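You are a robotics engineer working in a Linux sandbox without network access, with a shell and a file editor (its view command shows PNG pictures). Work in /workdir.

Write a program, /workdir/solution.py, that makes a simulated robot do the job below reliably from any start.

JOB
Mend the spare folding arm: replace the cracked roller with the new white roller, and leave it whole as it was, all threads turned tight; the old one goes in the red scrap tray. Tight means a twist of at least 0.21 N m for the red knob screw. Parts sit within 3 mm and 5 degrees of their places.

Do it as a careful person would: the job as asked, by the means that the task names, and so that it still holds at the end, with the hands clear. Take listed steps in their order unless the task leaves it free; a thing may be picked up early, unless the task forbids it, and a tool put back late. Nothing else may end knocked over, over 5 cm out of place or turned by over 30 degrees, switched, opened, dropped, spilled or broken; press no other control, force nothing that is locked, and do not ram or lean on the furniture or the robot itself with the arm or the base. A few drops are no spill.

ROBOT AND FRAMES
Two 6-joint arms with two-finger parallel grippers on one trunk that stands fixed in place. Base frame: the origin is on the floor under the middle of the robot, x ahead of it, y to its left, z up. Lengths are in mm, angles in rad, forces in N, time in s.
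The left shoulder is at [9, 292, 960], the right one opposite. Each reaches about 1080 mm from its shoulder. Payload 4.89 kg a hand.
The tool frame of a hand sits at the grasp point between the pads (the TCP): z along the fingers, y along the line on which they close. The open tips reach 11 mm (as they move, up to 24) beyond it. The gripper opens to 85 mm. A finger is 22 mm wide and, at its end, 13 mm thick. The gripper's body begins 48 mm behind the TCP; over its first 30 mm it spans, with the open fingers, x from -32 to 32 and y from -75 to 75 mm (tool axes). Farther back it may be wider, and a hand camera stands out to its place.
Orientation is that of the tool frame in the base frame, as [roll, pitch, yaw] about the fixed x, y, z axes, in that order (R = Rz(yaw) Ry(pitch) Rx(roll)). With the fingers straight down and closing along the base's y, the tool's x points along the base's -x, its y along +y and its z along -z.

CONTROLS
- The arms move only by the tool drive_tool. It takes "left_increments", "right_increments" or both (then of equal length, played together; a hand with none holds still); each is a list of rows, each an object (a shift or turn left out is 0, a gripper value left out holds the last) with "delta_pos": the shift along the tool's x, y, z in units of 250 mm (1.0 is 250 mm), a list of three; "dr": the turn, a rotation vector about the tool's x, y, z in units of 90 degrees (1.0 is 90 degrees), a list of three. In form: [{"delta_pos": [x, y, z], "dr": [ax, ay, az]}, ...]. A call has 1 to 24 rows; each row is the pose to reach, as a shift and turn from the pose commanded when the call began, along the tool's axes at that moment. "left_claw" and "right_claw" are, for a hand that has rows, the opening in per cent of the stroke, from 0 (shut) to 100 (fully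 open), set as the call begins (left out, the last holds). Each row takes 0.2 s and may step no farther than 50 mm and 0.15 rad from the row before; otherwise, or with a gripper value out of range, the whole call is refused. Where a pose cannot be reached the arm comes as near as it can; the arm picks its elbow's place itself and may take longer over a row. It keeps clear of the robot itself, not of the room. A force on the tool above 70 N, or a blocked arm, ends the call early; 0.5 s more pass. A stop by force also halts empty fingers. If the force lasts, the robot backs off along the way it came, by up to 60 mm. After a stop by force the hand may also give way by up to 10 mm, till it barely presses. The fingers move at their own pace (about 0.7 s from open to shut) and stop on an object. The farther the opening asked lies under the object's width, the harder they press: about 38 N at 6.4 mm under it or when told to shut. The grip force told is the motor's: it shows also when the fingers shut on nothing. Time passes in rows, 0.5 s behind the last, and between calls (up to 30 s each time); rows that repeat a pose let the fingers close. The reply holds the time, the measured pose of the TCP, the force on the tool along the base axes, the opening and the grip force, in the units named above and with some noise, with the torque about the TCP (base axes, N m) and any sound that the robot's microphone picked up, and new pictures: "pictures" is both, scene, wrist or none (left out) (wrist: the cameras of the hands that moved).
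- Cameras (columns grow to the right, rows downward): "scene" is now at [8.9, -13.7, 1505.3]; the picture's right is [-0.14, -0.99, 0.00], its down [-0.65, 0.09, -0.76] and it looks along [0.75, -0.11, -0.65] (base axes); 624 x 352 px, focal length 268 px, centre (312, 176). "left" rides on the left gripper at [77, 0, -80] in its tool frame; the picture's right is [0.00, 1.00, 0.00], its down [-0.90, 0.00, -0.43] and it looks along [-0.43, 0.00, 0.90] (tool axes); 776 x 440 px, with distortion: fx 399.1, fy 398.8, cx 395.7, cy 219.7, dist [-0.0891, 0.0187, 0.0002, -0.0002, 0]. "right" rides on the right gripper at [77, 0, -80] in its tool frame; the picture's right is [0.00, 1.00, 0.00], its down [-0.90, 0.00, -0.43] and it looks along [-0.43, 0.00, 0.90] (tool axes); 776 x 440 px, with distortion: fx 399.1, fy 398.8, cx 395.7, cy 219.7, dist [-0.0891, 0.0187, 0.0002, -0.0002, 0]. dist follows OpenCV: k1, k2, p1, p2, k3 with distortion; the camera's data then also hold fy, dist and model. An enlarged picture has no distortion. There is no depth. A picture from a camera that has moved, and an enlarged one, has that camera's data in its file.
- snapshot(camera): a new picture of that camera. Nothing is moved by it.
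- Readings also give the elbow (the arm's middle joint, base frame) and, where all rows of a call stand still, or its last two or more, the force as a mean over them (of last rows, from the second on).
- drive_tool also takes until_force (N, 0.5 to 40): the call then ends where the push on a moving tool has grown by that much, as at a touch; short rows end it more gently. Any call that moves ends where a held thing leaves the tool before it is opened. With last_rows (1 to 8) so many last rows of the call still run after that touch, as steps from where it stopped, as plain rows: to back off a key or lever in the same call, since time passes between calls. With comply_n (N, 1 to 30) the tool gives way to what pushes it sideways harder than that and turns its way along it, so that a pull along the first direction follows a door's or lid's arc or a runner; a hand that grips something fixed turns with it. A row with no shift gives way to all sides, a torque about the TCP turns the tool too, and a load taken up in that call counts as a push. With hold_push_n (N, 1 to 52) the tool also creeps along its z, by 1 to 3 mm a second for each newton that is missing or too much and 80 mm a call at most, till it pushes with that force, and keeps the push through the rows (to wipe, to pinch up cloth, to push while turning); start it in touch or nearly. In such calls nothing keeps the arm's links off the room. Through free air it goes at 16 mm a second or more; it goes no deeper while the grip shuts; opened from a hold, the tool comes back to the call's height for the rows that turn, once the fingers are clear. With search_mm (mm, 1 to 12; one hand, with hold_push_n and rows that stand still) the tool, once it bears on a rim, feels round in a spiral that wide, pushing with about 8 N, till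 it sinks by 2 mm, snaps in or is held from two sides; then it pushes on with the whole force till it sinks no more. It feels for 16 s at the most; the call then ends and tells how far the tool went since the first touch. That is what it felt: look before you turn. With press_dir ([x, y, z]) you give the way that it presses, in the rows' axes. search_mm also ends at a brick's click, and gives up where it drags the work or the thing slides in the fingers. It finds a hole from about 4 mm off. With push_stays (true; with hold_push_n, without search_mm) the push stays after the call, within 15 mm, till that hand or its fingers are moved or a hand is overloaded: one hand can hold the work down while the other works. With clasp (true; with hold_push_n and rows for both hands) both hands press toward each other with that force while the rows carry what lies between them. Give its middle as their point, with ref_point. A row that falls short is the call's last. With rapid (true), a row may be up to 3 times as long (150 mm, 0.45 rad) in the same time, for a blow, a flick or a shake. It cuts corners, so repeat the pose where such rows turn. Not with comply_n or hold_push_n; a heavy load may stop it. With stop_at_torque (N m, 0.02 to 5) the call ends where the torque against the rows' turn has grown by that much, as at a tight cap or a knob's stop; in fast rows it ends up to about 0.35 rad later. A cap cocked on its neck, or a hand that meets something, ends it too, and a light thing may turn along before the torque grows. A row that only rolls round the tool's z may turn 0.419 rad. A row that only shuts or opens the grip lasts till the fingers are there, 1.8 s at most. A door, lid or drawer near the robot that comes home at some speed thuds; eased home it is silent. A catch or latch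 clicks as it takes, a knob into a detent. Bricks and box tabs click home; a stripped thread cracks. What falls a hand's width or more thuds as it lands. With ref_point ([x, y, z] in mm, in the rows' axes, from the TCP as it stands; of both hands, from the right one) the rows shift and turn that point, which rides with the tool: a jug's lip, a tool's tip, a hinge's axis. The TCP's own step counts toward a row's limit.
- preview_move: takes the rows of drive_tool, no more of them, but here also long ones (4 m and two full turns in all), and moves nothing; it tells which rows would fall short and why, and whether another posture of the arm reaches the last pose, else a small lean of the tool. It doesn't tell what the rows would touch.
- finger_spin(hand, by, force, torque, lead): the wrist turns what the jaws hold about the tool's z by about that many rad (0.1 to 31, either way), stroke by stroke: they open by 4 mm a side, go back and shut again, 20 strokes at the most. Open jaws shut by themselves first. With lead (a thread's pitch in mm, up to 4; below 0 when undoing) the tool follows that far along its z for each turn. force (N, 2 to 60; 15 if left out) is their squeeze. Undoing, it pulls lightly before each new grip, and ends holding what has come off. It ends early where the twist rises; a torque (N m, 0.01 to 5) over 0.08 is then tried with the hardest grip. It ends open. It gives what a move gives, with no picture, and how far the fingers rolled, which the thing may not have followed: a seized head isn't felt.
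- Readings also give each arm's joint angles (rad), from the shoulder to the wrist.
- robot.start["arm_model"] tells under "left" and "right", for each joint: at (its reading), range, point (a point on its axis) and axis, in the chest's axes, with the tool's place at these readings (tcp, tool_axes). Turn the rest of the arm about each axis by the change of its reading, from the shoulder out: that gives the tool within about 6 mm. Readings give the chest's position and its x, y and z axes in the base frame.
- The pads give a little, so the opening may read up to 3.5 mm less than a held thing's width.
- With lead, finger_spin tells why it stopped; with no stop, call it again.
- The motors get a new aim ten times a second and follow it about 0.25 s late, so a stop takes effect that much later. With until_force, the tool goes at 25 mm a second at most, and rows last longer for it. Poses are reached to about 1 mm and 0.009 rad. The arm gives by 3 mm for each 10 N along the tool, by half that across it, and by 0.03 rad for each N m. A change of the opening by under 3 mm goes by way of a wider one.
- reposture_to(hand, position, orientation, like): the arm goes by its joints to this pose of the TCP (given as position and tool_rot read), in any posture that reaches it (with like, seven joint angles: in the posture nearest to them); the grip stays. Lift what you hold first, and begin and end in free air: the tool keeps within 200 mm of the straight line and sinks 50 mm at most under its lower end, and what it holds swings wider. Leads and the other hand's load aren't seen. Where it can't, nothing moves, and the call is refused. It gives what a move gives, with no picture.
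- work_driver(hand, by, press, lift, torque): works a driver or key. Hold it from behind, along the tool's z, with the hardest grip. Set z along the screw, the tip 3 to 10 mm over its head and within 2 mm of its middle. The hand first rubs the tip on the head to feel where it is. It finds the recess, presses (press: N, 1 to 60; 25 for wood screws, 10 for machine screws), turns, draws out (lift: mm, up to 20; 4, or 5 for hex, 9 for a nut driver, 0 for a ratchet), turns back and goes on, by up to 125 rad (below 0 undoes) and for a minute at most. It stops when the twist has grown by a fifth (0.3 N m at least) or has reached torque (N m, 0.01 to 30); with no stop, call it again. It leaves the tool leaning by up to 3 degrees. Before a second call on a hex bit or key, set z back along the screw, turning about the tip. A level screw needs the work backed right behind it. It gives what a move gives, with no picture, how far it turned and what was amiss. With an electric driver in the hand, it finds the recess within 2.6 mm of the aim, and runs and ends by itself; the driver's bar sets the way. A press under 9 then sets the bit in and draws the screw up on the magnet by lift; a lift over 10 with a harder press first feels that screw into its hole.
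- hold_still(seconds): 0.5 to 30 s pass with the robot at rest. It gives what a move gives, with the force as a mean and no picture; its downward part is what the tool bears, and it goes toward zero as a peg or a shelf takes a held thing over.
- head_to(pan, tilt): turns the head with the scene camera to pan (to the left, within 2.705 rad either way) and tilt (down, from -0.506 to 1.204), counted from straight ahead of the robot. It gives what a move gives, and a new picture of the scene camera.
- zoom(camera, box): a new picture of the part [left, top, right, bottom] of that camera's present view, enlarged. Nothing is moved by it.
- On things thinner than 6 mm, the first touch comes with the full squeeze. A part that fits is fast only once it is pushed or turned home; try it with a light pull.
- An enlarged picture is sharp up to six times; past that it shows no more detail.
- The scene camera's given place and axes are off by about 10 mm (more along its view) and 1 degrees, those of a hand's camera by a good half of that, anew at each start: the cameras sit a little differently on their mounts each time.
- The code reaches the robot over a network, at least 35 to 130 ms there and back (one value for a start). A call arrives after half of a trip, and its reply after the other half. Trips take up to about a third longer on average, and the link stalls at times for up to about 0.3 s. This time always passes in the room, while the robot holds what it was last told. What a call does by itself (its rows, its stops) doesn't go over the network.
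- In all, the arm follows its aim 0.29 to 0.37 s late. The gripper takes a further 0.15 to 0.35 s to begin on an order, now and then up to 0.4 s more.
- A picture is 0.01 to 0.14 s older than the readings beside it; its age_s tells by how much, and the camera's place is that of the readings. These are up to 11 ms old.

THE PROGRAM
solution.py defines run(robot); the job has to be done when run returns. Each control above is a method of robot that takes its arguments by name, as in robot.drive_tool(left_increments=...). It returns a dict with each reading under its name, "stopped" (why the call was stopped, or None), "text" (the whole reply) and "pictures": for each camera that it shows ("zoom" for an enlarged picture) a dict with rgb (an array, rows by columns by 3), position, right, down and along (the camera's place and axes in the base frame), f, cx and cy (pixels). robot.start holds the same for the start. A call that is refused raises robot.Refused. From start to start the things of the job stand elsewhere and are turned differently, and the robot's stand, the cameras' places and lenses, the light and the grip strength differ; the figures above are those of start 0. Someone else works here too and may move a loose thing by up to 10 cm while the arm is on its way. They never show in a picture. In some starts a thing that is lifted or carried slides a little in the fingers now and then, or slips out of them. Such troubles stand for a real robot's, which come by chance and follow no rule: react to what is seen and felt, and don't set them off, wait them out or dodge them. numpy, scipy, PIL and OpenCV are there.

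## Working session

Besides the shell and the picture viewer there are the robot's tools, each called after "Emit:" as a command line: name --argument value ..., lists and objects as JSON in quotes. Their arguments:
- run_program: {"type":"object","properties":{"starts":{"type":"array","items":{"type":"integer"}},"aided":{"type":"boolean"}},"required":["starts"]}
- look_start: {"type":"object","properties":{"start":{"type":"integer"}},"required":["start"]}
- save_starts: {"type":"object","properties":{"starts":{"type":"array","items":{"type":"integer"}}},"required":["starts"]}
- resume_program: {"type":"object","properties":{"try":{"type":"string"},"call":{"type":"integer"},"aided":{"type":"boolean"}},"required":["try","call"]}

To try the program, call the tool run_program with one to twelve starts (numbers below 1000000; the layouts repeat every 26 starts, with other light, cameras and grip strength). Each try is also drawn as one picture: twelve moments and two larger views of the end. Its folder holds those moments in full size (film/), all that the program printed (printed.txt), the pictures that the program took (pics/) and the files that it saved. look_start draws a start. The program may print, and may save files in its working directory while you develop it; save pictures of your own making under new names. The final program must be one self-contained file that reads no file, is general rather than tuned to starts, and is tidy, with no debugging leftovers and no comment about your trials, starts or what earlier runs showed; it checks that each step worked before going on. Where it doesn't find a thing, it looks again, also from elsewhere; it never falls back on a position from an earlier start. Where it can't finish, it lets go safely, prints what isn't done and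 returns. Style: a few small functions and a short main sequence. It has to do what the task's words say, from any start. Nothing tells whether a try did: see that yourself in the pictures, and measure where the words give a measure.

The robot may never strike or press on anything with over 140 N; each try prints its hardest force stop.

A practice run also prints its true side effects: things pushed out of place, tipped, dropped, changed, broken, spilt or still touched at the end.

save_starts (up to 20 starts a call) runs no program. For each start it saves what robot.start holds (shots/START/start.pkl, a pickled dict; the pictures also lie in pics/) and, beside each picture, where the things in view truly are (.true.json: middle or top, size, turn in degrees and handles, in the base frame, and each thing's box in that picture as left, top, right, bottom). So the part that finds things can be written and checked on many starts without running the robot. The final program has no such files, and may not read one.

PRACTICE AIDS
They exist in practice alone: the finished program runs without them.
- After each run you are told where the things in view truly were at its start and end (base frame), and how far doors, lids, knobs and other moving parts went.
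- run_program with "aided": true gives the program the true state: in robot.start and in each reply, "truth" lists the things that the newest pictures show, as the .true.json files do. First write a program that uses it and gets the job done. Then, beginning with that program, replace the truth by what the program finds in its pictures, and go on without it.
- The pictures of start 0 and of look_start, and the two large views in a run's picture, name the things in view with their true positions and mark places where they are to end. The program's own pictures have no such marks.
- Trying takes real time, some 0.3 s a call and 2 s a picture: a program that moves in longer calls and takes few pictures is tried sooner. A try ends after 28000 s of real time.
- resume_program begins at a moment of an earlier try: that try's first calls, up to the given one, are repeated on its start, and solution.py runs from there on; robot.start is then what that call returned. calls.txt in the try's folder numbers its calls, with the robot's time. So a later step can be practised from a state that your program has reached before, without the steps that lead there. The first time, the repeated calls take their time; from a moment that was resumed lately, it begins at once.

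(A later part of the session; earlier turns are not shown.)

```bash
cd /workdir && cat src/a_head.py src/b_shapes.py src/c_vision.py
```

```text
"""Mend the spare folding arm: screws out, plate and ring off, rollers swapped, and all put back.

Lengths are in mm and angles in rad. A pose is a 4 x 4 matrix in the base frame.
"""
from contextlib import suppress
from itertools import chain, islice

import cv2
import numpy as np
from scipy.ndimage import gaussian_filter1d
from scipy.optimize import least_squares
from scipy.spatial import Delaunay, cKDTree
from scipy.spatial.transform import Rotation

UP = np.array([0., 0., 1.])
TABLE, SEAT, TRAVEL = 740., 828., 905.      # heights: table top, top of the seated plate, carrying


class Trouble(Exception):
    """A step did not work, and may be tried again."""


class Lost(Exception):
    """A thing that fell cannot be found."""


# ---------------------------------------------------------------- poses

def pose(p=(0, 0, 0), turn=(0, 0, 0)):
    """Pose(s) from position(s) and rotation vector(s)."""
    R = Rotation.from_rotvec(np.array(turn, float)).as_matrix()
    T = np.zeros(np.broadcast_shapes(R.shape[:-2], np.shape(p)[:-1]) + (4, 4))
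    T[..., :3, :3], T[..., :3, 3], T[..., 3, 3] = R, p, 1
    return T


def upright(p, yaw=0.):
    return pose(p, UP * yaw)


def down(p, yaw=0., lean=0.):
    """Fingers down. Yaw 0 has the camera on the robot's side; lean swings the tips away from the camera."""
    return upright(p, yaw) @ pose(turn=(0, np.pi - lean, 0))


def place(T):
    return T[..., :3, 3]


def shifted(T, by):
    return pose(by) @ T


def at_height(T, z):
    return shifted(T, UP * (z - T[2, 3]))


def apply(T, points):
    return np.asarray(points, float) @ np.swapaxes(T[..., :3, :3], -1, -2) + (place(T)[:, None] if T.ndim > 2 else place(T))


def rotvec(T):
    return Rotation.from_matrix(T[:3, :3]).as_rotvec()


def heading(T):
    return np.arctan2(T[1, 0], T[0, 0])


def slant(T):
    return np.arccos(min(1., abs(T[2, 2])))


def wrap(angle):
    return (angle + np.pi) % (2 * np.pi) - np.pi


def apart(a, b):
    """Level distance of two poses."""
    return np.linalg.norm((place(a) - place(b))[:2])


inv = np.linalg.inv


# ---------------------------------------------------------------- what the things look like

def ramp(value, low, high):
    return np.clip((value - low) / (high - low), 0, 1)


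def red(r, g, b):
    return ramp(r - g, 0.2, 0.45) * ramp(g - b, 0.4, 0.2)


def blue(r, g, b):
    return ramp(b - r, 0.7, 0.95)


def yellow(r, g, b):
    return ramp(g - b, 0.2, 0.45) * ramp(r - g, 0.55, 0.35)


def white(r, g, b):
    return ramp(b - r, 0.12, 0.22) * ramp(b - r, 0.8, 0.6) * ramp(b, -0.15, 0.1)


def brown(r, g, b):
    return ramp(abs(b - r), 0.3, 0.18) * ramp(r - g, 0.3, 0.2) * ramp(g, -0.1, -0.3)


def wood(r, g, b):
    return ramp(abs(b - r), 0.2, 0.12) * ramp(abs(r - g), 0.15, 0.08) * ramp(g, -0.6, -0.4)


def circle(radius, at=(0, 0), lobes=0., n=36):
    a = np.arange(n) * 2 * np.pi / n
    return np.c_[np.cos(a), np.sin(a)] * (radius + lobes * np.cos(6 * a))[:, None] + at


def oblong(length, width, at=(0, 0), corner=0):
    x, y = length / 2, width / 2
    quarter = np.array([(x, y - corner), (x - 0.3 * corner, y - 0.3 * corner), (x - corner, y)] if corner else [(x, y)])
    return np.vstack([quarter, quarter[::-1] * (-1, 1), -quarter, quarter[::-1] * (1, -1)]) + at


class Shape:
    """A thing as its level edges. The origin lies in its top face, in the middle of the patch.

    Each loop is (corners, top, foot): a wall between two heights, or a line if they are the same. The walls
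    draw in by taper. colour fills the patch (by default the first loop). The thing looks alike after 1 / turns of a turn (0: it is round),
    and its patch does so at the yaws in guises.
    """

    def __init__(self, name, colour, height, turns, loops, patch=None, guises=(0.,), rounded=False, taper=0.):
        self.name, self.colour, self.height, self.turns, self.guises = name, colour, height, turns, guises
        self.patch, self.sides = (np.array(loops[0][0]), height) if patch is None else (np.array(patch), 0)
        self.radius = np.linalg.norm(self.patch, axis=1).max()
        cells = np.mgrid[-1:1:17j, -1:1:17j].reshape(2, -1).T * self.radius
        self.face = np.array([(x, y, 0) for x, y in cells if cv2.pointPolygonTest(np.float32(self.patch), (x, y), True) > 1.5])
        rows = []
        for corners, top, foot in loops:
            corners = np.array(corners, float)
            sense = np.sign(cv2.contourArea(corners.astype(np.float32), True))
            for a, b in zip(corners, np.roll(corners, -1, 0)):
                length = np.linalg.norm(b - a)
                n = max(1, int(length / 4))
                rows += [[*(a + (b - a) * (i + 0.5) / n), top, *(b - a) * sense / length, 0, top - foot] for i in range(n)]
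        rows = np.array(rows + [row[:6] + [row[6] * rounded] for row in rows])
        self.points, self.along = rows[:, :3], rows[:, 3:6]
        self.wall = rows[:, 6:] * (UP + taper * np.cross(self.along, UP))
        self.body = np.unique(np.vstack([self.points - self.wall * k for k in (0, 0.33, 0.67, 1)]), axis=0)

    def edges(self, T, eye):
        """Two edge points for each piece of wall: its foot where it faces the eye (else its top), and its top."""
        facing = ((apply(inv(T), eye[None]) - self.points) * np.cross(self.along, self.wall)).sum(-1) > 0
        return self.points - facing[..., None] * self.wall


# The plate's own frame has its origin in the yellow sign. The first hole is that of the roller's post.
HOLES = np.array([(-44.1, 73.8, 0), (39.2, -64.3, 0), (45.1, -171.2, 0)])
SIGN = [(14.4, 9.0), (-15.1, 8.0), (0.65, -17.0)]
CHEEK = [(-47.0, 95.0), (-31.5, 90.4), (77.15, -67.9), (69.4, -220.9), (55.4, -235.95), (31.5, -235.95), (17.6, -221.1),
         (15.1, -175.8), (3.1, -167.8), (-6.7, -155.9), (-2.7, -138.05), (17.25, -128.0), (19.15, -81.9), (-64.9, 69.7),
         (-62.15, 85.8)]
RAILS = [(67, 65), (53, 65), (53, 12), (-53, 12), (-53, 65), (-67, 65)]
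PLATE = Shape('black cheek plate', yellow, 6, 1, [(CHEEK, 0, -6), (SIGN, 0.4, 0.4)]
              + [(circle(6.5, hole[:2], n=12), 0, 0) for hole in HOLES], patch=SIGN, guises=(0, 2.094, -2.094))
SCREW = Shape('red knob screw', red, 34, 6, [(circle(13.82, lobes=1.05, n=48), -1, -13.3)], rounded=True)
RING = Shape('brass spacer ring', yellow, 12, 0, [(circle(14.88), -0.45, -11.4), (circle(8.73, n=24), -0.65, -0.65)], rounded=True)
ROLLER = [(circle(20.53), -0.5, -39.45), (circle(8.74, n=24), -0.65, -0.65)]
NEW = Shape('white roller', white, 40, 0, ROLLER, rounded=True)
OLD = Shape('cracked roller', brown, 40, 0, ROLLER, rounded=True)
BLOCK = Shape('screw block', blue, 24, 2, [(oblong(160, 44), 0, -23.5)] + [(circle(4.2, (x, 0), n=12), 0, 0) for x in (-55, 0, 55)])
TRAY = Shape('red scrap tray', red, 40, 2, [(oblong(128.5, 108.5, corner=8), 0, -38.5)], guises=(0, 1.571), taper=0.04)
REST = Shape('cheek rest', white, 16, 2, [(oblong(14, 130, (x, 0)), 0, -16) for x in (-60, 60)]
             + [(oblong(106, 23.5), -12.5, -16)], patch=RAILS + [(-x, -y) for x, y in RAILS])

# What stays fixed under the plate, in the plate's frame: the base, and the lower cheek with its web, posts and pins.
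BASE = Shape('base', None, 88, 1, [([(-37.4, -266.2), (-79.6, 105.8), (-0.4, 112.5), (106.1, -45.2), (106.1, -250.2)], -78, -88)])
FRAME = Shape('frame', None, 78, 1, [(CHEEK, -59, -78), ([(-5.1, 48.2), (73.4, -65.4), (69.4, -144.2)], -7, -59)]
              + [(circle(5, at, n=4), -1, -59) for at in [(7.1, -152.2), (42.8, -210.9), *HOLES[:, :2]]])
KNOB, THREAD = 20., 6.      # a tight knob's top over the plate, and how far the screw rises until it is free
TIGHT = 0.3                 # N m
BALANCE = np.array([25., -76., 0.])
PLATE_GRIP = down((47.15, -95.7, 1.5), np.pi / 2 - 0.043)
GRIPS = {PLATE: (57.3, 1.5), SCREW: (29.7, 5.5), RING: (29.4, 12.6), NEW: (40.3, -3), OLD: (40.3, -3)}   # width, TCP over the top


def middle(shape, T):
    return apply(T, BALANCE if shape is PLATE else -UP * shape.height / 2)


# ---------------------------------------------------------------- seeing

class View:
    """A picture with its camera. mount corrects the camera's given pose."""

    def __init__(self, picture, mount=np.eye(4)):
        self.rgb = np.asarray(picture['rgb'], np.float32)
        self.focal = np.array([picture['f'], picture.get('fy', picture['f'])])
        self.centre = np.array([picture['cx'], picture['cy']])
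        self.dist = picture.get('dist', np.zeros(5))
        axes = np.array([picture['right'], picture['down'], picture['along']], float).T
        self.given = pose(picture['position'], Rotation.from_matrix(axes).as_rotvec())
        self.T = self.given @ mount
        logs = np.log(self.rgb[::4, ::4].reshape(-1, 3) + 8)
        r, g, b = logs.T
        self.tint = np.median(np.r_[logs[(abs(r - b - 0.5) < 0.3) & (abs(r - g - 0.18) < 0.17) & (g > 4.2)], [(5., 4.85, 4.55)]], 0)
        self.free = np.ones(self.rgb.shape[:2], np.uint8)
        self.free[[0, -1]] = self.free[:, [0, -1]] = 0

    def hide(self, points, convex=True):
        """Leave out the part of the picture that this body covers."""
        uv = self.project(points).clip(-9999, 9999).astype(np.int32)
        cv2.fillPoly(self.free, [cv2.convexHull(uv) if convex else uv], 0)

    def cover(self, shape, T):
        """Leave out what this thing covers."""
        if shape is PLATE:
            self.hide(apply(T, np.insert(CHEEK, 2, 0, axis=1)), False)
        else:
            self.hide(apply(T, shape.body * (1.1 if shape.radius < 30 else 1)))

    def project(self, points):
        c = (points - place(self.T)) @ self.T[:3, :3]
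        x, y = np.moveaxis(c[..., :2] / np.maximum(c[..., 2:], 5), -1, 0)
        k1, k2, p1, p2, k3 = self.dist
        r = x * x + y * y
        g = 1 + r * (k1 + r * (k2 + r * k3))
        bent = [x * g + 2 * p1 * x * y + p2 * (r + 2 * x * x), y * g + p1 * (r + 2 * y * y) + 2 * p2 * x * y]
        return np.stack(bent, -1) * self.focal + self.centre

    def meet(self, point, z):
        """Where the line of sight through a point is at the height z."""
        ray = point - place(self.T)
        return place(self.T) + ray * (z - self.T[2, 3]) / ray[2]

    def sample(self, uv, image=None):
        return cv2.remap(self.rgb if image is None else image, uv.astype(np.float32), None, cv2.INTER_LINEAR)

    def sees(self, uv):
        return self.sample(uv, self.free) > 0

    def balance(self, points):
        """Take the colour of the table's wood from these points of it, if enough are in view."""
        row, column = self.project(points)[:, ::-1].clip(0, np.subtract(self.free.shape, 1)).astype(int).T
        logs = np.log(self.rgb[row, column] + 8)[self.free[row, column] > 0]
        logs = logs[(logs[:, 1] > 4.2) & (abs(logs[:, 0] - logs[:, 2] - 0.35) < 0.45)]
        if len(logs) > 15:
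            self.tint = np.median(logs, 0)

    def shows(self, colour, points):
        """How much a grid of points has this colour: 0 to 1, and nan where it is not in view."""
        uv = self.project(points)
        logs = np.log(self.sample(uv) + 8) - self.tint
        return np.where(self.sees(uv), colour(*np.moveaxis(logs, -1, 0)), np.nan)

    def agrees(self, shape, T):
        """Whether a small thing has its colour there. Large things are known by their outlines."""
        shown = self.shows(shape.colour, apply(T, shape.face)[None])
        return shape.turns in (1, 2) or np.nansum(shown) > 0.3 * np.isfinite(shown).sum()

    def trace(self, shape, T):
        """A shape's edge points in its own frame, their pixels, and the directions across the edges there."""
        points = shape.edges(T, place(self.T))
        uv = self.project(apply(T, points))
        across = (self.project(apply(T, points + shape.along * 0.1)) - uv)[..., ::-1] * (1, -1)
        return points, uv, across / (np.linalg.norm(across, axis=-1, keepdims=True) + 1e-9)

    def match(self, shape, T, reach):
        """Edges within reach pixels of the shape's: (points, pixels, directions, weights) of those in view."""
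        points, uv, across = self.trace(shape, T)
        steps = np.arange(-reach - 2, reach + 2.01, 0.25)
        line = uv[:, None] + steps[:, None] * across[:, None]
        slope = np.linalg.norm(gaussian_filter1d(self.sample(line), 3, axis=1, order=1), axis=2) * 4
        peak = (slope[:, 8:-8] >= slope[:, 7:-9]) & (slope[:, 8:-8] > slope[:, 9:-7])
        other = ((np.roll(uv, len(uv) // 2, 0) - uv) * across).sum(1)
        peak &= (abs(other[:, None]) < 0.7) | (abs(steps[8:-8]) < abs(steps[8:-8] - other[:, None]))
        worth = peak * np.sqrt(slope[:, 8:-8]) * np.exp(-0.5 * (steps[8:-8] / reach) ** 2)
        k, rows = worth.argmax(1) + 8, np.arange(len(uv))
        a, b, c = (slope[rows, k + i] for i in (-1, 0, 1))
        found = uv + across * (steps[k] + 0.125 * np.clip((c - a) / (2 * b - a - c + 1e-6), -1, 1))[:, None]
        seen = self.sees(line).all(1) & ((abs(other) < 0.7) | (abs(other) > 2.5))
        return points[seen], found[seen], across[seen], (peak.any(1) * ramp(b, 1.5, 6))[seen]

    def misfit(self, T, match):
        points, found, across, weight = match
        return ((self.project(apply(T, points)) - found) * across).sum(1) * weight


def nudged(T, step, axes=None):
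    """T shifted by step[:3] and turned by step[3:] in the frame axes (by default the base's, at T)."""
    axes = pose(place(T)) if axes is None else axes
    return axes @ pose(step[..., :3], step[..., 3:]) @ inv(axes) @ T


def fit(shape, view, guess, slack, axes=None):
    """The pose near guess that lays the shape on the picture's edges, and the share of its edges found there.

    slack is how far the guess may be off: three shifts and three turns along the axes.
    """
    slack, step = np.array(slack, float), np.zeros(6)
    scale = view.focal[0] / np.linalg.norm(place(guess) - place(view.T))
    draws = np.random.default_rng(0).uniform(-1, 1, (600, 6))
    for share in (1, 0.4, 0.15):
        tries = np.r_[[step], step + draws * slack * share]
        _, uv, across = view.trace(shape, nudged(guess, tries, axes))
        span = across * np.clip(0.25 * share * slack[:3].max() * scale, 1.5, 7)
        contrast = np.linalg.norm(view.sample(uv + span) - view.sample(uv - span), axis=2)
        score = np.where(view.sees(uv + span) & view.sees(uv - span), contrast / (contrast + 20), 0.45)
        step = tries[score.mean(1).argmax()]
    free = np.flatnonzero(slack)
    spread = np.diag(slack)[free]
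    for reach in (5, 3.5, 2.5, 1.5):
        match = view.match(shape, nudged(guess, step, axes), reach)
        step = least_squares(lambda x: np.r_[view.misfit(nudged(guess, x @ spread, axes), match), 0.5 * x],
                             step[free] / slack[free], loss='soft_l1', f_scale=0.3, max_nfev=15).x @ spread
    T = nudged(guess, step, axes)
    weight = match[3]
    good = weight * (abs(view.misfit(T, match)) < weight)
    return T, good.sum() / max(len(good), min(0.3 * len(shape.points), 70))


def level_grid(centre, reach, cell, z):
    steps = np.arange(-reach, reach + cell, cell)
    x, y = np.meshgrid(centre[0] + steps, centre[1] + steps)
    return np.dstack([x, y, x * 0 + z])


def spots(shape, view, near, reach, count):
    """Upright poses, at the height of near and within reach of it, where the picture has the shape's patch of colour."""
    size = shape.radius
    cell = max(size / 25, reach / 200, 1.5)
    grid = level_grid(place(near), reach + size + 10, cell, near[2, 3])
    top, foot = (view.shows(shape.colour, grid - UP * z) for z in (0, shape.sides))
    colour = np.nan_to_num(top, nan=0.3) * (0.7 + 0.3 * np.nan_to_num(foot, nan=1))
    half, rim = int((size + 8) / cell), np.ones((2 * int(6 / cell) + 1,) * 2)
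    yaws = np.linspace(0, 2 * np.pi / shape.turns, 72 // shape.turns, False) if shape.turns else np.zeros(1)
    scores = []
    for yaw in yaws:
        corners = (shape.patch @ upright(UP, yaw)[:2, :2].T / cell + half) * 16
        inside = cv2.fillPoly(np.zeros((2 * half + 1,) * 2, np.float32), [corners.astype(np.int32)], 1, shift=4)
        around = cv2.dilate(inside, rim) - inside
        scores.append(cv2.filter2D(colour, -1, inside / inside.sum() - 0.9 * around / around.sum()))
    scores = np.array(scores) * (np.linalg.norm(grid - place(near), axis=2) <= reach)
    for _ in range(count):
        k, row, column = np.unravel_index(scores.argmax(), scores.shape)
        if scores[k, row, column] < 0.2:
            return
        yield upright(grid[row, column], yaws[k])
        scores[:, np.linalg.norm(grid - grid[row, column], axis=2) < size] = 0


def upright_slack(shape, loose):
    """How far off a guess at an upright thing may be. loose frees its height and tilt too."""
    level = 3 + shape.radius / 12 + loose
    return level, level, loose, loose / 400, loose / 400, 6 / shape.radius if shape.turns else 0


def surest(matches):
    return max(matches, key=lambda match: match[1], default=(None, 0.))


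def find(shape, view, guesses, loose=0.):
    """The best match of an upright thing near one of the guesses, as for fit."""
    slack = upright_slack(shape, loose)
    return surest(fit(shape, view, guess @ upright((0, 0, 0), yaw), slack) for guess in guesses for yaw in shape.guises)


def find_again(shape, view, before, loose):
    """As find, for a thing that was at the pose before and may have been moved since."""
    T, quality = fit(shape, view, before, upright_slack(shape, loose))
    if quality > 0.7 and view.agrees(shape, T):
        return T, quality
    return find(shape, view, spots(shape, view, before, 125, 2), loose)


def find_fallen(shape, view, before, near, reach):
    """As find, for a thing that fell back to its pose before, or to within reach of near at any height."""
    firm = upright_slack(shape, 0)
    loose = np.add(firm, (3, 3, 12, 0.08, 0.08, 0))
    guesses = [(before, firm, 0.1), (near, loose, 0)]       # each with its slack, and a bonus if it is a likely one
    for z in np.arange(TABLE + shape.height, SEAT + shape.height + 11, 22):
        level = at_height(near, z)
        found = [T @ upright((0, 0, 0), yaw) for T in spots(shape, view, level, reach, 3) for yaw in shape.guises]
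        guesses += [(T, loose, 0) for T in found + [level]] + [(T, firm, 0.1) for T in found if z == TABLE + shape.height]
    matches = [(*fit(shape, view, guess, slack), bonus) for guess, slack, bonus in guesses]
    return surest((T, quality + bonus - max(0, slant(T) - 0.2)) for T, quality, bonus in matches
                  if view.agrees(shape, T) and T[2, 3] > TABLE + shape.height - 6)


def find_lying(shape, view, near, reach):
    """As find, for a ring or roller that lies on its side on the table and shows an end. Its x axis then points up."""
    middles = [at_height(T, TABLE + shape.radius) for T in spots(shape, view, at_height(near, TABLE + 1.5 * shape.radius), reach, 3)]
    guesses = [T @ upright((0, 0, 0), yaw) @ pose(turn=(0, -np.pi / 2, 0)) @ pose(UP * shape.height / 2)
               for T in middles for yaw in np.arange(12) * np.pi / 6]
    return surest(fit(shape, view, T, (9, 9, 0, 0, 0, 0.3)) for T in guesses if apply(inv(T), place(view.T))[2] > 35)


def calibrate(views, plates):
    """A hand camera's mount, and the plate's pose, from the plate as fitted in each of several views."""
    def unpack(x):
        for view in views:
            view.T = view.given @ pose(x[:3] * 5, x[3:6] / 100)
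        return nudged(upright(place(plates[0]), heading(plates[0])), np.r_[x[6:8] * 20, SEAT - plates[0][2, 3], 0, 0, x[8] / 10])

    x, edges = np.zeros(9), [view.match(PLATE, T, 1.5) for view, T in zip(views, plates)]
    for _ in range(3):
        x = least_squares(lambda x: np.concatenate([x / 2] + [v.misfit(T, m) for T in [unpack(x)] for v, m in zip(views, edges)]),
                          x, loss='soft_l1', f_scale=0.3).x
        plate = unpack(x)
        edges = [view.match(PLATE, plate, 1.5) for view in views]
    return pose(x[:3] * 5, x[3:6] / 100), plate, np.median(np.concatenate([abs(v.misfit(plate, m)) for v, m in zip(views, edges)]))
```

```bash
cd /workdir && cat src/d_hand.py && cat dev/build.sh dev/tail_log.py dev/show.sh
```

```text
# ---------------------------------------------------------------- one arm

def tilt_and_yaw(T):
    """A tool's orientation as a yaw, followed by a tilt (a level rotation vector)."""
    axis = np.cross(-UP, T[:3, 2])
    tilt = axis * np.arctan2(np.linalg.norm(axis), -T[2, 2]) / max(np.linalg.norm(axis), 1e-9)
    return tilt, wrap(heading(pose(turn=-tilt) @ T) - np.pi)


def fingertip(gap):
    return 24 - 13.3 * (gap / 85) ** 2.8


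def clearance(tool, width, points):
    """Least distance from the points to a hand that opens and shuts round something of this width."""
    side, tip = width / 2 + OPENING / 2, fingertip(width)
    local = apply(inv(tool), points[points[:, 2] > apply(tool, [(-11, 0, tip), (11, 0, tip)])[:, 2].min()])
    local[:, 1] = abs(local[:, 1])
    boxes = np.array([[(-11, width / 2, -50), (11, side + 13, tip)],          # finger
                      [(-15, width / 2 - 5, -50), (15, side + 30, tip - 36)],  # its links
                      [(-20, 0, -100), (20, 63 + side / 3.5, -35)],
                      [(-45, 0, -250), (45, 45, -48)],                        # body
                      [(40, 0, -140), (110, 40, -58)]])                       # camera
    outside = np.maximum(boxes[:, :1] - local, local - boxes[:, 1:]).clip(0)
    return np.linalg.norm(outside, axis=2).min(initial=99)


OPENING = 14.       # the fingers open so much wider than a thing
STROKE = 2.9        # the last joint rolls this far either way


class Hand:
    def __init__(self, robot, name):
        self.robot, self.name = robot, name
        self.model = {key: np.array(value, float) for key, value in robot.start['arm_model'][name].items()}
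        self.chest = np.array(robot.start['chest position'], float)
        self.home = down((450, 550 if name == 'left' else -600, 1100))
        self.mount = np.eye(4)          # correction of the camera's given pose
        self.load = self.held = None    # the thing in the fingers, and its pose in the tool's frame
        self.shut = False
        self.read(robot.start)

    def read(self, reply):
        turn = Rotation.from_euler('xyz', reply[self.name + '_tool_rot']).as_rotvec()
        self.T = pose(reply[self.name + '_position'], turn)
        self.q = np.array(reply[self.name + '_joint angles'], float)
        self.gap = reply[self.name + '_finger_gap']
        return reply

    def chain(self, q):
        """Tool pose, and a point and direction of each joint's axis, at these joint angles."""
        R, t, points, axes = np.eye(3), self.chest, [], []
        for axis, point, angle in zip(self.model['axis'], self.model['point'], q - self.model['at']):
            points.append(R @ point + t)
            axes.append(R @ axis)
            R = R @ cv2.Rodrigues(axis * angle)[0]
            t = points[-1] - R @ point
        T = np.eye(4)
        T[:3, :3], T[:3, 3] = R @ self.model['tool_axes'].T, R @ self.model['tcp'] + t
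        return T, np.array(points), np.array(axes)

    def joints(self, T, bend=0.15):
        """Joint angles for a tool pose, or None if it is out of reach with the elbow bent so much."""
        q = self.model['at'].copy()
        q[6] += wrap(tilt_and_yaw(T)[1] - tilt_and_yaw(self.chain(q)[0])[1]) * self.model['axis'][6, 2]
        for count in range(30):
            if count > 7 and q[3] <= 0.02:
                break
            tool, points, axes = self.chain(q)
            error = np.r_[(place(T) - place(tool)) / 500, rotvec(T @ inv(tool))]
            if np.linalg.norm(error) < 2e-4:
                q[6] = wrap(q[6])
                low, high = self.model['range'].T
                return q if np.delete((q > low + 0.08) & (q < high - 0.08), 2).all() and q[3] > bend else None
            J = np.c_[np.cross(axes, place(tool) - points) / 500, axes].T
            change = J.T @ np.linalg.solve(J @ J.T + 1e-4 * np.eye(6), error)
            q += change * min(1, 0.5 / abs(change).max())
            q[3] = max(q[3], 0.02)
        return None

    def bearing(self, T):
        """The yaw that points from the arm's first joint to T."""
        x, y, _ = place(T) - self.model['point'][0] - self.chest
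        return np.arctan2(y, x)

    def above(self, T):
        """T raised to carrying height, or as near to that as the arm gets; None if that is too low."""
        raised = (at_height(T, max(z, T[2, 3])) for z in TRAVEL - np.arange(0, 48, 8))
        return next((high for high in raised if self.joints(high) is not None), None)

    def reaches(self, T):
        high = None if self.joints(T) is None else self.above(T)
        return high is not None and high[2, 3] >= min(TRAVEL - 1, T[2, 3] + 26)

    def drive(self, rows, claw=None, **options):
        """Play rows (poses in the tool's present frame). True if a stop that was asked for ended them."""
        options[self.name + '_increments'] = [
            {'delta_pos': (place(row) / 250).tolist(), 'dr': (rotvec(row) / (np.pi / 2)).tolist()} for row in rows]
        if claw is not None:
            options[self.name + '_claw'] = float(np.clip(claw / 0.85, 0, 100))
            self.shut = claw == 0
        self.reply = self.read(self.robot.drive_tool(**options))
        if self.load and self.gap < GRIPS[self.load.shape][0] - 9:
            lost, self.load = self.load, None
            lost.fell = self.T @ self.held
            raise Trouble(f'the {lost.shape.name} slipped out of the fingers')
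        if self.reply['stopped'] and not {'until_force', 'stop_at_torque', 'search_mm'} & set(options):
            raise Trouble(f"the {self.name} hand was stopped: {self.reply['stopped']}")
        return bool(self.reply['stopped'])

    def go(self, T, claw=None, step=45., **options):
        """Straight to T, turning the way round that the last joint allows. True if a touch ended the move."""
        q = self.joints(T, 0.)
        while True:
            (tilt0, yaw0), (tilt1, yaw1) = tilt_and_yaw(self.T), tilt_and_yaw(T)
            turn, way = wrap(yaw1 - yaw0), place(T) - place(self.T)
            if q is not None:
                turn += 2 * np.pi * np.round(((q - self.q)[[0, 6]] @ self.model['axis'][[0, 6], 2] - turn) / (2 * np.pi))
            n = int(max(np.linalg.norm(way) / step, (abs(turn) + np.linalg.norm(tilt1 - tilt0)) / 0.145)) + 1
            rows = [inv(self.T) @ pose(place(self.T) + way * k, tilt0 + (tilt1 - tilt0) * k) @ down(UP * 0, yaw0 + turn * k)
                    for k in np.arange(1, min(n, 24) + 1) / n]
            if self.drive(rows, claw, **options):
                return True
            if np.linalg.norm(place(self.T) - place(T)) > np.linalg.norm(way) * max(0, 1 - 24 / n) + 15:
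                raise Trouble(f'the {self.name} hand did not get where it was sent')
            if n <= 24:
                return False

    def settle(self, T, points=((0, 0, 0),), within=0.4):
        """Correct the pose until these points of the tool stand over their places at T."""
        for _ in range(5):
            self.go(T)
            if np.linalg.norm((apply(self.T, points) - apply(T, points))[:, :2], axis=1).max() < within:
                break

    def grip(self, claw):
        self.drive([np.eye(4)] * 4, claw)

    def roll(self, to, claw, **options):
        """Set the fingers, then roll the last joint to an angle. True if a stop ended the roll."""
        by = to - self.q[6]
        n = int(abs(by) / 0.41) + 1
        return self.drive([np.eye(4)] * 4 + [pose(turn=UP * by * k) for k in np.arange(1, n + 1) / n], claw, **options)

    def rise(self):
        """Up to carrying height. Fingers that are to carry nothing open first."""
        if self.shut and not self.load:
            self.grip(self.gap + OPENING)
        high = self.above(self.T) if self.T[2, 3] < TRAVEL - 5 else None
        if high is not None:
            self.go(high)

    def travel(self, T, claw=None):
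        """Up, and over to the place above T."""
        high = self.above(T)
        if high is None:
            raise Trouble(f'the {self.name} hand cannot reach far enough')
        self.rise()
        self.go(high, claw)

    def descend(self, T, short=0.):
        """Carefully down to T. What the hand meets no more than short above T is taken for the ground."""
        if apart(self.T, T) > 25:
            self.travel(T)
        if not self.go(T, step=5, until_force=8):
            return T
        if self.T[2, 3] - T[2, 3] > short:
            raise Trouble(f'the {self.name} hand met something')
        return at_height(T, self.T[2, 3] + 1.5)

    def release(self, T):
        """Let go of the load, which then has the pose T, and rise."""
        self.load.T, self.load = T, None
        self.rise()

    def peer(self, target, yaw, lean, distance):
        """Point the camera at a target, leaning out farther if the arm is too short. False if it cannot be done."""
        for more in np.arange(0, 1, 0.15):
            tool = (down(target, self.bearing(pose(target)) + yaw * (1 - more / 2), lean + more)
                    @ pose(np.array([0.43, 0, -0.9]) * (distance + 70 * more) + (-77, 0, 80)))
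            if self.joints(tool, 0.3) is not None:
                self.travel(tool, 85)
                return True
        return False

    def park(self):
        if np.linalg.norm(place(self.T) - place(self.home)) > 20:
            self.travel(self.home)

    def look(self):
        """A picture of the hand's camera, with the fingers left out."""
        self.drive([np.eye(4)], pictures='wrist')
        view = View(self.reply['pictures'][self.name], self.mount)
        side, tip = self.gap / 2, fingertip(self.gap)
        finger = [(side + 0.5, tip + 2), (side + 14, tip + 2), (side + 36, tip - 48), (side + 0.5, -50)]
        for sign in (1, -1):
            view.hide(apply(self.T, [(x, y * sign, z) for x in (-12, 12) for y, z in finger]))
        return view

    def measure(self):
        """Find out how the load sits in the fingers. Gives how far it has slid."""
        shape, view, before = self.load.shape, self.look(), self.held
        slack = np.array({PLATE: (4, 1.5, 4, 0.04, 0.07, 0.02), SCREW: (5, 0.7, 4, 0, 0, 0.55)}.get(shape, (5, 0.7, 4, 0.01, 0.12, 0)))
        T, quality = surest(fit(shape, view, shifted(self.T @ before, -UP * sunk), slack, self.T @ pose((0, 0, 12))) for sunk in (0, 6, 12))
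        if quality < 0.6:
            raise Trouble(f'the {shape.name} does not sit right in the fingers')
        self.held = inv(self.T) @ T
        return place(T) - place(self.T @ before)

#!/bin/bash
cd /workdir; cat src/?_*.py $1 > solution.py; python3 -c "import solution" && wc -l solution.py


import sys, traceback, pickle
np.set_printoptions(precision=1, suppress=True, linewidth=200)
_run = run
def run(robot):
    out = sys.stdout
    sys.stdout = log = open('log.txt', 'w', buffering=1)
    G = globals(); st = {'t': 0, 'n': 0, 'truth': []}
    def say(*a): print('%6.1f #%d' % (st['t'], st['n']), *a)
    class R:
        start = robot.start; Refused = robot.Refused
        def __getattr__(self, name):
            def call(**k):
                r = getattr(robot, name)(**k); st['n'] += 1; st['t'] = r.get('clock', st['t'])
                if r.get('truth'): st['truth'] = r['truth']; st.setdefault('all', {})[st['n']] = r['truth']
                snd = [l for l in r['text'].split('\n') if 'sound' in l.lower() or 'heard' in l.lower()]
                if snd: say('SOUND', snd)
                if r.get('stopped') or name == 'finger_spin' or 'hold_push_n' in k or 'stop_at_torque' in k:
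                    h = 'left' if 'left_increments' in k or k.get('hand') == 'left' else 'right'
                    say('   ', name, [x for x in k if x in ('until_force', 'hold_push_n', 'search_mm', 'stop_at_torque')], np.array(r[h + '_position']), 'F', r[h + '_force'], 'T', r[h + '_wrist_torque'], 'gap', r[h + '_finger_gap'], 'q7 %.2f' % r[h + '_joint angles'][6], (r.get('stopped') or '')[:150])
                return r
            return call
    def true(shape, T):
        L = st['truth']; L = L['things'] if isinstance(L, dict) else L
        L = [t for t in L if t['name'] == shape.name]
        if not L or T is None: return ''
        c = apply(T, (5.9, -70.2, -3) if shape is PLATE else (0, 0, -shape.height / 2)); t = min(L, key=lambda t: np.linalg.norm(t['centre'] - c))
        return 'err %s tilt %s' % (c - t['centre'], t['tilt']) + ' true %s' % t['centre']
    def wrap_(owner, name, after=None, before=None):
        f = owner[name] if isinstance(owner, dict) else getattr(owner, name)
        def g(*a, **k):
            if before: before(*a, **k)
            r = f(*a, **k)
            if after: after(r, *a, **k)
            return r
        owner.__setitem__(name, g) if isinstance(owner, dict) else setattr(owner, name, g)
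    last = {}
    wrap_(G, 'fit', lambda r, *a, **k: last.setdefault('q', []).append(r[1]))
    for n in ('find', 'find_again', 'find_fallen', 'find_lying'): wrap_(G, n, lambda r, sh, *a, n=n: say('  ' + n, sh.name, None if r[0] is None else (place(r[0]), '%.3f' % heading(r[0]), '%.3f' % slant(r[0])), 'q %.2f' % r[1], true(sh, r[0])))
    wrap_(Hand, 'measure', lambda r, h: say('  measure', h.load.shape.name, place(h.held), 'tilt', np.degrees(h.held[:2, 2]), 'q %.2f' % max(last['q'][-3:]), 'slid', r))
    for n in ('move', 'screw_in', 'stand_up'): wrap_(G, n, None, lambda b, t, *a, n=n: say('==', n, t.shape.name))
    wrap_(G, 'seize', lambda r, h, t: say('  seized', h.name, place(h.T), 'lean %.2f gap' % slant(h.T), h.gap, 'off', place(h.held), 'F', h.reply[h.name + '_force']))
    wrap_(G, 'lower', lambda r, h, g, l: say('  lowered', h.name, place(h.T @ h.held) - place(g), 'F', h.reply[h.name + '_force']), lambda h, g, l: say('  lower to', place(g)))
    wrap_(G, 'calibrate', lambda r, *a: say('  calibrated', place(r[1]), '%.4f %.2f' % (heading(r[1]), r[2])))
    wrap_(Bench, 'survey', lambda r, b: pickle.dump({h.name: h.mount for h in b.hands} | {'frame': b.frame.T, 'shift': b.shift}, open('cal.pkl', 'wb')))
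    wrap_(G, 'bare', lambda r, v, p, rad: len(p) == 1 and rad == 25 and say('  bare', r))
    wrap_(G, 'turn_out', lambda r, h, t: say('  turned out', h.name, place(h.T)))
    try:
        _run(R())
    except Exception:
        traceback.print_exc(file=log)
    sys.stdout = out
    if 'all' in st: pickle.dump(st['all'], open('truth.pkl', 'wb'))
    print('\n'.join(l.strip()[:110] for l in open('log.txt') if not l[:6].strip().replace('.', '').isdigit())[-700:])
#!/bin/bash
grep -v "stop_at_torque.*q7 2.[89][0-9] $" /workdir/runs/$1/log.txt | sed 's/np.float64//g; s/array//g; s/drive_tool//; s/  */ /g; s/red knob //; s/stopped in row/row/; s/black cheek //; s/(right hand)//; s/: the force on the tool.*//' | cut -c1-${2:-170}
```

```bash
cd /workdir && cat src/e_bench.py
```

```text
# ---------------------------------------------------------------- the bench: what stands where

class Thing:
    def __init__(self, shape, T=None):
        self.shape, self.T = shape, T
        self.host = self.seat = None    # the thing it sits in or on, and its pose there
        self.lead = 0.                  # how far it must be lifted to come free
        self.loose = 4 * (shape is PLATE)   # how unsure its height is
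        self.fell = None                # after a fall, where to look for it, until it is held again

    def sit(self, spot, T):
        self.T, self.host, self.seat, self.lead = T, spot.host, inv(spot.host.T) @ T, spot.lead
        self.loose = 4 * (self.shape is PLATE)

    def grips(self):
        """Tool poses in the thing's frame that may hold it, each with its cost, the cheapest first."""
        plain = PLATE_GRIP if self.shape is PLATE else down(UP * GRIPS[self.shape][1])
        most = {SCREW: 0, RING: 0 if self.fell is None else 0.3}.get(self.shape, 1)
        leaning = [(plain @ pose(turn=(0, -lean, 0)), 8 * abs(lean))
                   for lean in (0, 0.15, 0.3, -0.3, 0.45, -0.45, 0.6, -0.6, -0.75) if abs(lean) <= most]
        return leaning + [(shifted(plain, UP * 10), 99)] * (self.shape is PLATE)     # shallow: a last resort


class Spot:
    """Where a thing is to go: any of some poses in the frame of a host. lead is how deep it slides in there."""

    def __init__(self, host, poses, lead=0.):
        self.host, self.poses, self.lead, self.tried = host, poses, lead, False

    def goals(self):
        return [self.host.T @ T for T in self.poses]


def bare(view, points, radius):
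    """For each point, how much of the table round it shows as bare wood."""
    ring = np.insert(np.vstack([circle(radius, n=16), circle(0.75 * radius, n=12)]), 2, TABLE, axis=1)
    shown = view.shows(wood, np.array(points)[:, None] * (1, 1, 0) + ring)
    return np.nansum(shown, 1) / np.maximum(np.isfinite(shown).sum(1), len(ring) / 3)


class Bench:
    def __init__(self, robot):
        self.robot = robot
        self.hands = [Hand(robot, 'right'), Hand(robot, 'left')]
        self.pan = robot.start['head pan, tilt'][0]
        self.shift = np.zeros(3)        # correction of the scene camera's given place
        self.frame = Thing(None)        # the fixed part of the folding arm, with the pose of the seated plate
        self.table = Thing(None, np.eye(4))
        self.things = []
        self.wood = self.clearings = self.backdrop = np.zeros((0, 3))     # points: bare table, wide bare places, leaflet

    def add(self, shape, spot=None):
        self.things.append(Thing(shape))
        if spot:
            self.things[-1].sit(spot, spot.goals()[0])
        return self.things[-1]

    def use(self, hand):
        for other in self.hands:
            if other is not hand:
                other.park()
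        return hand

    def holder(self, thing):
        return next((hand for hand in self.hands if hand.load is thing), None)

    def others(self, but):
        return [thing for thing in self.things if thing is not but and thing.T is not None and not self.holder(thing)]

    def obstacles(self, but):
        return np.vstack([self.backdrop, apply(self.frame.T, BASE.body), apply(self.frame.T, FRAME.body)]
                         + [apply(thing.T, thing.shape.body) for thing in self.others(but)])

    def masked(self, view, thing, level):
        """The view without what could be taken for the thing, or hide it by standing higher than level."""
        for other in self.others(thing):
            if other.T[2, 3] > level + 3 or (other.shape.colour is thing.shape.colour and thing.shape is not PLATE):
                view.cover(other.shape, other.T)
        for hand in self.hands:
            if hand.load:
                view.cover(hand.load.shape, hand.T @ hand.held)
        if level < TABLE + 50:
            view.cover(BASE, self.frame.T)
            view.cover(FRAME, self.frame.T)
        elif level < SEAT - 3:
            view.hide(apply(self.frame.T, [(*at, z) for at in circle(8, HOLES[0, :2], n=12) for z in (level - SEAT, -1)]))
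        view.balance(self.wood)
        return view

    def overview(self, pan=0.):
        """An enlarged picture of the table from the head, with the arms out of the way."""
        self.use(None)
        whole = self.robot.head_to(pan=float(self.pan + pan), tilt=0.72)['pictures']['scene']
        centre, half = np.array([whole['cx'], whole['cy']]), np.array([0.58, 0.327]) * whole['f']
        picture = self.robot.zoom(camera='scene', box=np.r_[centre - half, centre + half].astype(int).tolist())['pictures']['zoom']
        return View(dict(picture, position=picture['position'] + self.shift))

    def survey(self):
        """Find the folding arm, and correct all cameras on its plate."""
        for pan in (0, 0.45, -0.45):
            view = self.overview(pan)
            rough, quality = find(PLATE, view, spots(PLATE, view, upright(view.meet(apply(view.T, UP), SEAT)), 380, 3))
            if quality > 0.5:
                break
        else:
            raise Trouble('the folding arm is not in sight')
        self.frame.T = rough
        for hand in self.hands[::-1]:
            retry(self.calibrate, hand)
        self.shift = place(self.frame.T) - place(rough)
        self.pan += pan

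    def amid(self, points):
        """Which points lie between the things, and so are surely over the table. The floor can look like its wood."""
        bodies = [apply(self.frame.T, BASE.body)] + [apply(thing.T, thing.shape.body) for thing in self.others(None)]
        return Delaunay(np.vstack(bodies)[:, :2]).find_simplex(points[..., :2]) >= 0

    def chart(self):
        """Note where the table is bare, and where the leaflet leans behind the folding arm."""
        view, grid = self.overview(), level_grid(place(self.frame.T), 500, 10, TABLE)
        patches = cv2.connectedComponents(cv2.erode(np.uint8(view.shows(wood, grid) > 0.7), np.ones((3, 3))))[1]
        self.wood = grid[np.isin(patches, patches[self.amid(grid)]) & (patches > 0)][::3]
        self.clearings = self.wood[bare(view, self.wood, 45) > 0.85]
        paper = np.uint8(self.masked(view, None, TABLE).shows(white, grid) > 0.5)
        paper = cv2.morphologyEx(paper, cv2.MORPH_OPEN, np.ones((3, 3)))
        rim = grid[(paper > cv2.erode(paper, np.ones((3, 3)))) & (grid[..., 0] > self.frame.T[0, 3] + 100)]
        self.backdrop = np.vstack([rim + (0.4 * h - 20, 0, h) for h in range(10, 260, 20)])

    def calibrate(self, hand):
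        """Look at the plate from several sides; this corrects the hand's camera and the frame's pose."""
        views, seen, plate = [], [], self.frame.T
        for yaw, lean, distance, side in ((0, 0, 250, -50), (0, -0.3, 190, 0), (1.2, 0, 190, 0), (0.6, 0.35, 200, 30),
                                          (-0.4, 0.4, 210, -60), (-1.2, 0, 190, 0)):
            if not self.use(hand).peer(apply(plate, (0, side, 0)), yaw, lean, distance):
                continue
            view = hand.look()
            for hole in HOLES:
                view.cover(SCREW, plate @ pose(hole + UP * 20))
            T, quality = find(PLATE, view, spots(PLATE, view, plate, 60, 1), 7)
            if quality > 0.4:
                views.append(view)
                seen.append(T)
                plate = upright((*place(T)[:2], SEAT), heading(T))
        if len(views) >= 3:
            mount, plate, error = calibrate(views, seen)
            if error < 0.3:
                hand.mount, self.frame.T = mount, plate
                return
        raise Trouble(f'the {hand.name} camera did not show the plate well')

    def sweep(self):
        """Pictures of the whole table: from the head, then from above with each empty hand."""
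        for pan in (0, 0.35, -0.35):
            yield self.overview(pan)
        for x, y in ((100, 100), (100, 350), (-100, 350), (-100, 50), (-100, -250), (0, -450), (100, -200)):
            hand = self.hands[y > 0]
            if not hand.load and self.use(hand).peer(place(self.frame.T) + (x, y, 0), 0, 0, 330):
                yield hand.look()

    def search(self, thing):
        """Look for a thing all over the table."""
        shape, z = thing.shape, TABLE + thing.shape.height
        for view in self.sweep():
            guesses = [T for T in spots(shape, self.masked(view, thing, z), at_height(self.frame.T, z), 520, 20)
                       if bare(view, [place(T)], shape.radius + 25)[0] > 0.15]
            T, quality = find(shape, view, guesses[:3], 10 * (shape.turns == 2))
            if quality > 0.7:
                thing.T = upright(view.meet(place(T), z), heading(T))
                return
        raise Trouble(f'the {shape.name} is nowhere to be seen')

    def locate(self, thing, hand):
        """Take a close look at a thing, from elsewhere too if need be. Trouble if it has moved far."""
        shape, before, start = thing.shape, thing.T, None
        for offset in ((0, 0, 0), (-110, 0, 60), (-40, 130, 60), (-40, -130, 60), (-150, 0, 200)):
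            if any(offset):
                hand.rise()
                offset = np.multiply(offset, (not hand.load, 1, 1))     # a load stays over the table
                start = hand.T if start is None else start
                if hand.joints(shifted(start, offset)) is None:
                    continue
                hand.go(shifted(start, offset))
            view = self.masked(hand.look(), thing, before[2, 3])
            T, quality = find_again(shape, view, before, thing.loose)
            if quality > 0.6:
                whole = 2 * np.pi / max(shape.turns, 1)
                thing.T = T @ upright((0, 0, 0), whole * np.round(wrap(heading(before) - heading(T)) / whole))
                break
        else:
            self.search(thing)
        for guest in self.others(thing):
            if guest.host is thing:
                guest.T = thing.T @ guest.seat
        if apart(thing.T, before) > 20:
            raise Trouble(f'the {shape.name} is not where it was')

    def inspect(self, thing):
        """Go and look at a thing from above."""
        hand = self.use(self.hands[int(thing.T[1, 3] > 0)])
        hand.peer(place(thing.T), 0, 0, 220)
        self.locate(thing, hand)

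    def review(self, thing):
        """Look again at what stands on the table round a thing."""
        for other in self.others(thing):
            if other.host in (None, self.table) and apart(other.T, thing.T) < other.shape.radius + 60:
                with suppress(Trouble):
                    self.inspect(other)

    def close_looks(self, thing, T):
        """Pictures from several sides of a thing that is at about T."""
        point = np.r_[middle(thing.shape, T)[:2], 780]
        for yaw, lean, distance in ((0, -0.2, 240), (1.2, -0.1, 210), (-1.2, -0.1, 210), (0, 0.3, 300), (0.6, -0.4, 300), (2, -0.2, 240)):
            hand = self.use(self.hands[int(point[1] > 0)])
            if hand.peer(point, yaw, lean, distance):
                yield hand.look()

    def sighting(self, thing, view, near, reach):
        """The best match in a picture of a thing that has fallen, standing or lying."""
        shape, near = thing.shape, near if slant(near) < 1 else upright(place(near))
        match = find_fallen(shape, self.masked(view, thing, SEAT + 40), thing.T, near, reach)
        return match if shape.turns else surest([match, find_lying(shape, self.masked(view, thing, TABLE), near, reach)])

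    def confirm(self, thing, guess):
        """The pose of a fallen thing near guess on which two close looks agree, or None."""
        seen = []
        for view in self.close_looks(thing, guess):
            T, quality = self.sighting(thing, view, guess, 70)
            if quality > 0.7:
                for other in seen:
                    if np.linalg.norm(middle(thing.shape, T) - middle(thing.shape, other[0])) < 6 and abs(slant(T) - slant(other[0])) < 0.4:
                        return surest([(T, quality), other])[0]
                seen.append((T, quality))
        return None

    def recover(self, thing):
        """Find a thing that has slipped out of the fingers: near where it fell, or anywhere on the table."""
        shape, wrong = thing.shape, []
        for view in chain(islice(self.close_looks(thing, thing.fell), 3), self.sweep()):
            for T in wrong:
                view.cover(shape, T)
            guess, quality = self.sighting(thing, view, thing.fell, 450)
            if quality > 0.6:
                T = self.confirm(thing, guess)
                if T is not None:
                    break
                wrong.append(guess)
        else:
            raise Lost(f'the {shape.name} is lost')
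        if np.linalg.norm(place(T) - place(thing.T)) > 4:
            thing.host = None
        thing.T, thing.fell, thing.loose = T, T, 4 * (shape is PLATE or slant(T) > 0.001)

    def swing(self, hand, tool):
        """Turn the long plate as it is to be at tool: over the table, and clear of the leaflet."""
        ends = [at_height(T, TRAVEL) for T in (hand.T, tool)]
        leaflet = cKDTree(np.vstack([self.backdrop[self.backdrop[:, 2] > TRAVEL - 40, :2], (9999, 0)]))
        points = np.vstack([np.linspace(*map(place, ends), 9), self.clearings + UP * (TRAVEL - TABLE)])
        points = points[leaflet.query(points[:, :2])[0] > 215]
        for point in sorted(points, key=lambda p: sum(np.linalg.norm(p - place(T)) for T in ends)):
            stops = [shifted(T, point - place(T)) for T in ends]
            swept = np.vstack([apply(T @ hand.held, PLATE.points) + k * (point - place(T)) for T in ends for k in np.arange(1, 9) / 8])
            if leaflet.query(swept[:, :2])[0].min() > 20 and all(hand.joints(T) is not None for T in stops):
                for T in stops:
                    hand.travel(T)
                return

    def free_spot(self, thing):
        """Places on the bare table, clear of everything and near the roller's post, that the working hand reaches."""
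        hand, post = self.holder(thing) or self.hands[0], apply(self.frame.T, HOLES[0])
        points = self.clearings[cKDTree(self.obstacles(thing)[:, :2]).query(self.clearings[:, :2])[0] > 58]
        cost = np.linalg.norm(points - post + (100, 0, 0), axis=1) + 60 * ~self.amid(points)
        places = (upright(point + UP * thing.shape.height) for point in points[cost.argsort()])
        return Spot(self.table, list(islice((T for T in places if hand.reaches(down(place(T), hand.bearing(T)))), 0, 24, 2)))

    def check_bare(self, T, hand):
        """See from close by that nothing has come to stand at this place of the table. A place is tried only once."""
        self.clearings = self.clearings[np.linalg.norm((self.clearings - place(T))[:, :2], axis=1) > 35]
        view = hand.look()
        view.cover(hand.load.shape, hand.T @ hand.held)
        view.balance(self.wood)
        if bare(view, [place(T)], 25)[0] < 0.6:
            raise Trouble('the place on the table is not free')

    def best(self, hand, thing, held, goals):
        """The best tool pose within reach that has the thing, so held, at one of the goals: (cost, pose or None)."""
        points, options = self.obstacles(thing), []
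        for rank, goal in enumerate(goals):
            near = points[np.linalg.norm(points - place(goal), axis=1) < 320]
            room = 50
            if thing.shape is PLATE and goal is not thing.T:
                high = near[near[:, 2] > goal[2, 3] - 4.5, :2]
                room = cKDTree(apply(goal, PLATE.body[PLATE.body[:, 2] == -6])[:, :2]).query(high)[0].min(initial=room)
            for yaw in np.arange(1 if thing.shape is PLATE or slant(goal) > 1 else 24) * np.pi / 12:
                tool = goal @ upright((0, 0, 0), yaw) @ inv(held)
                gap = min(20, clearance(tool, GRIPS[thing.shape][0], near))
                if gap > 1 and room > 4:
                    turn = abs(wrap(tilt_and_yaw(tool)[1] - hand.bearing(tool)))
                    options.append((turn + 30 / gap + 100 / room - 3.5 + 0.1 * rank, tool))
        options.sort(key=lambda option: option[0])
        return next((option for option in options if hand.reaches(option[1])), (np.inf, None))

    def route(self, thing, spot):
        """How to move a thing to a spot: (hand, its pose in the tool's frame, tool pose to grip it), or Nones."""
        least, route = np.inf, (None, None, None)
        for hold, extra in thing.grips():
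            for rank, hand in enumerate(self.hands):
                if least > extra + rank:
                    cost, grip = self.best(hand, thing, inv(hold), [thing.T])
                    cost += extra + rank + (0 if grip is None else self.best(hand, thing, inv(hold), spot.goals())[0])
                    if cost < least:
                        least, route = cost, (hand, inv(hold), grip)
        return route
```

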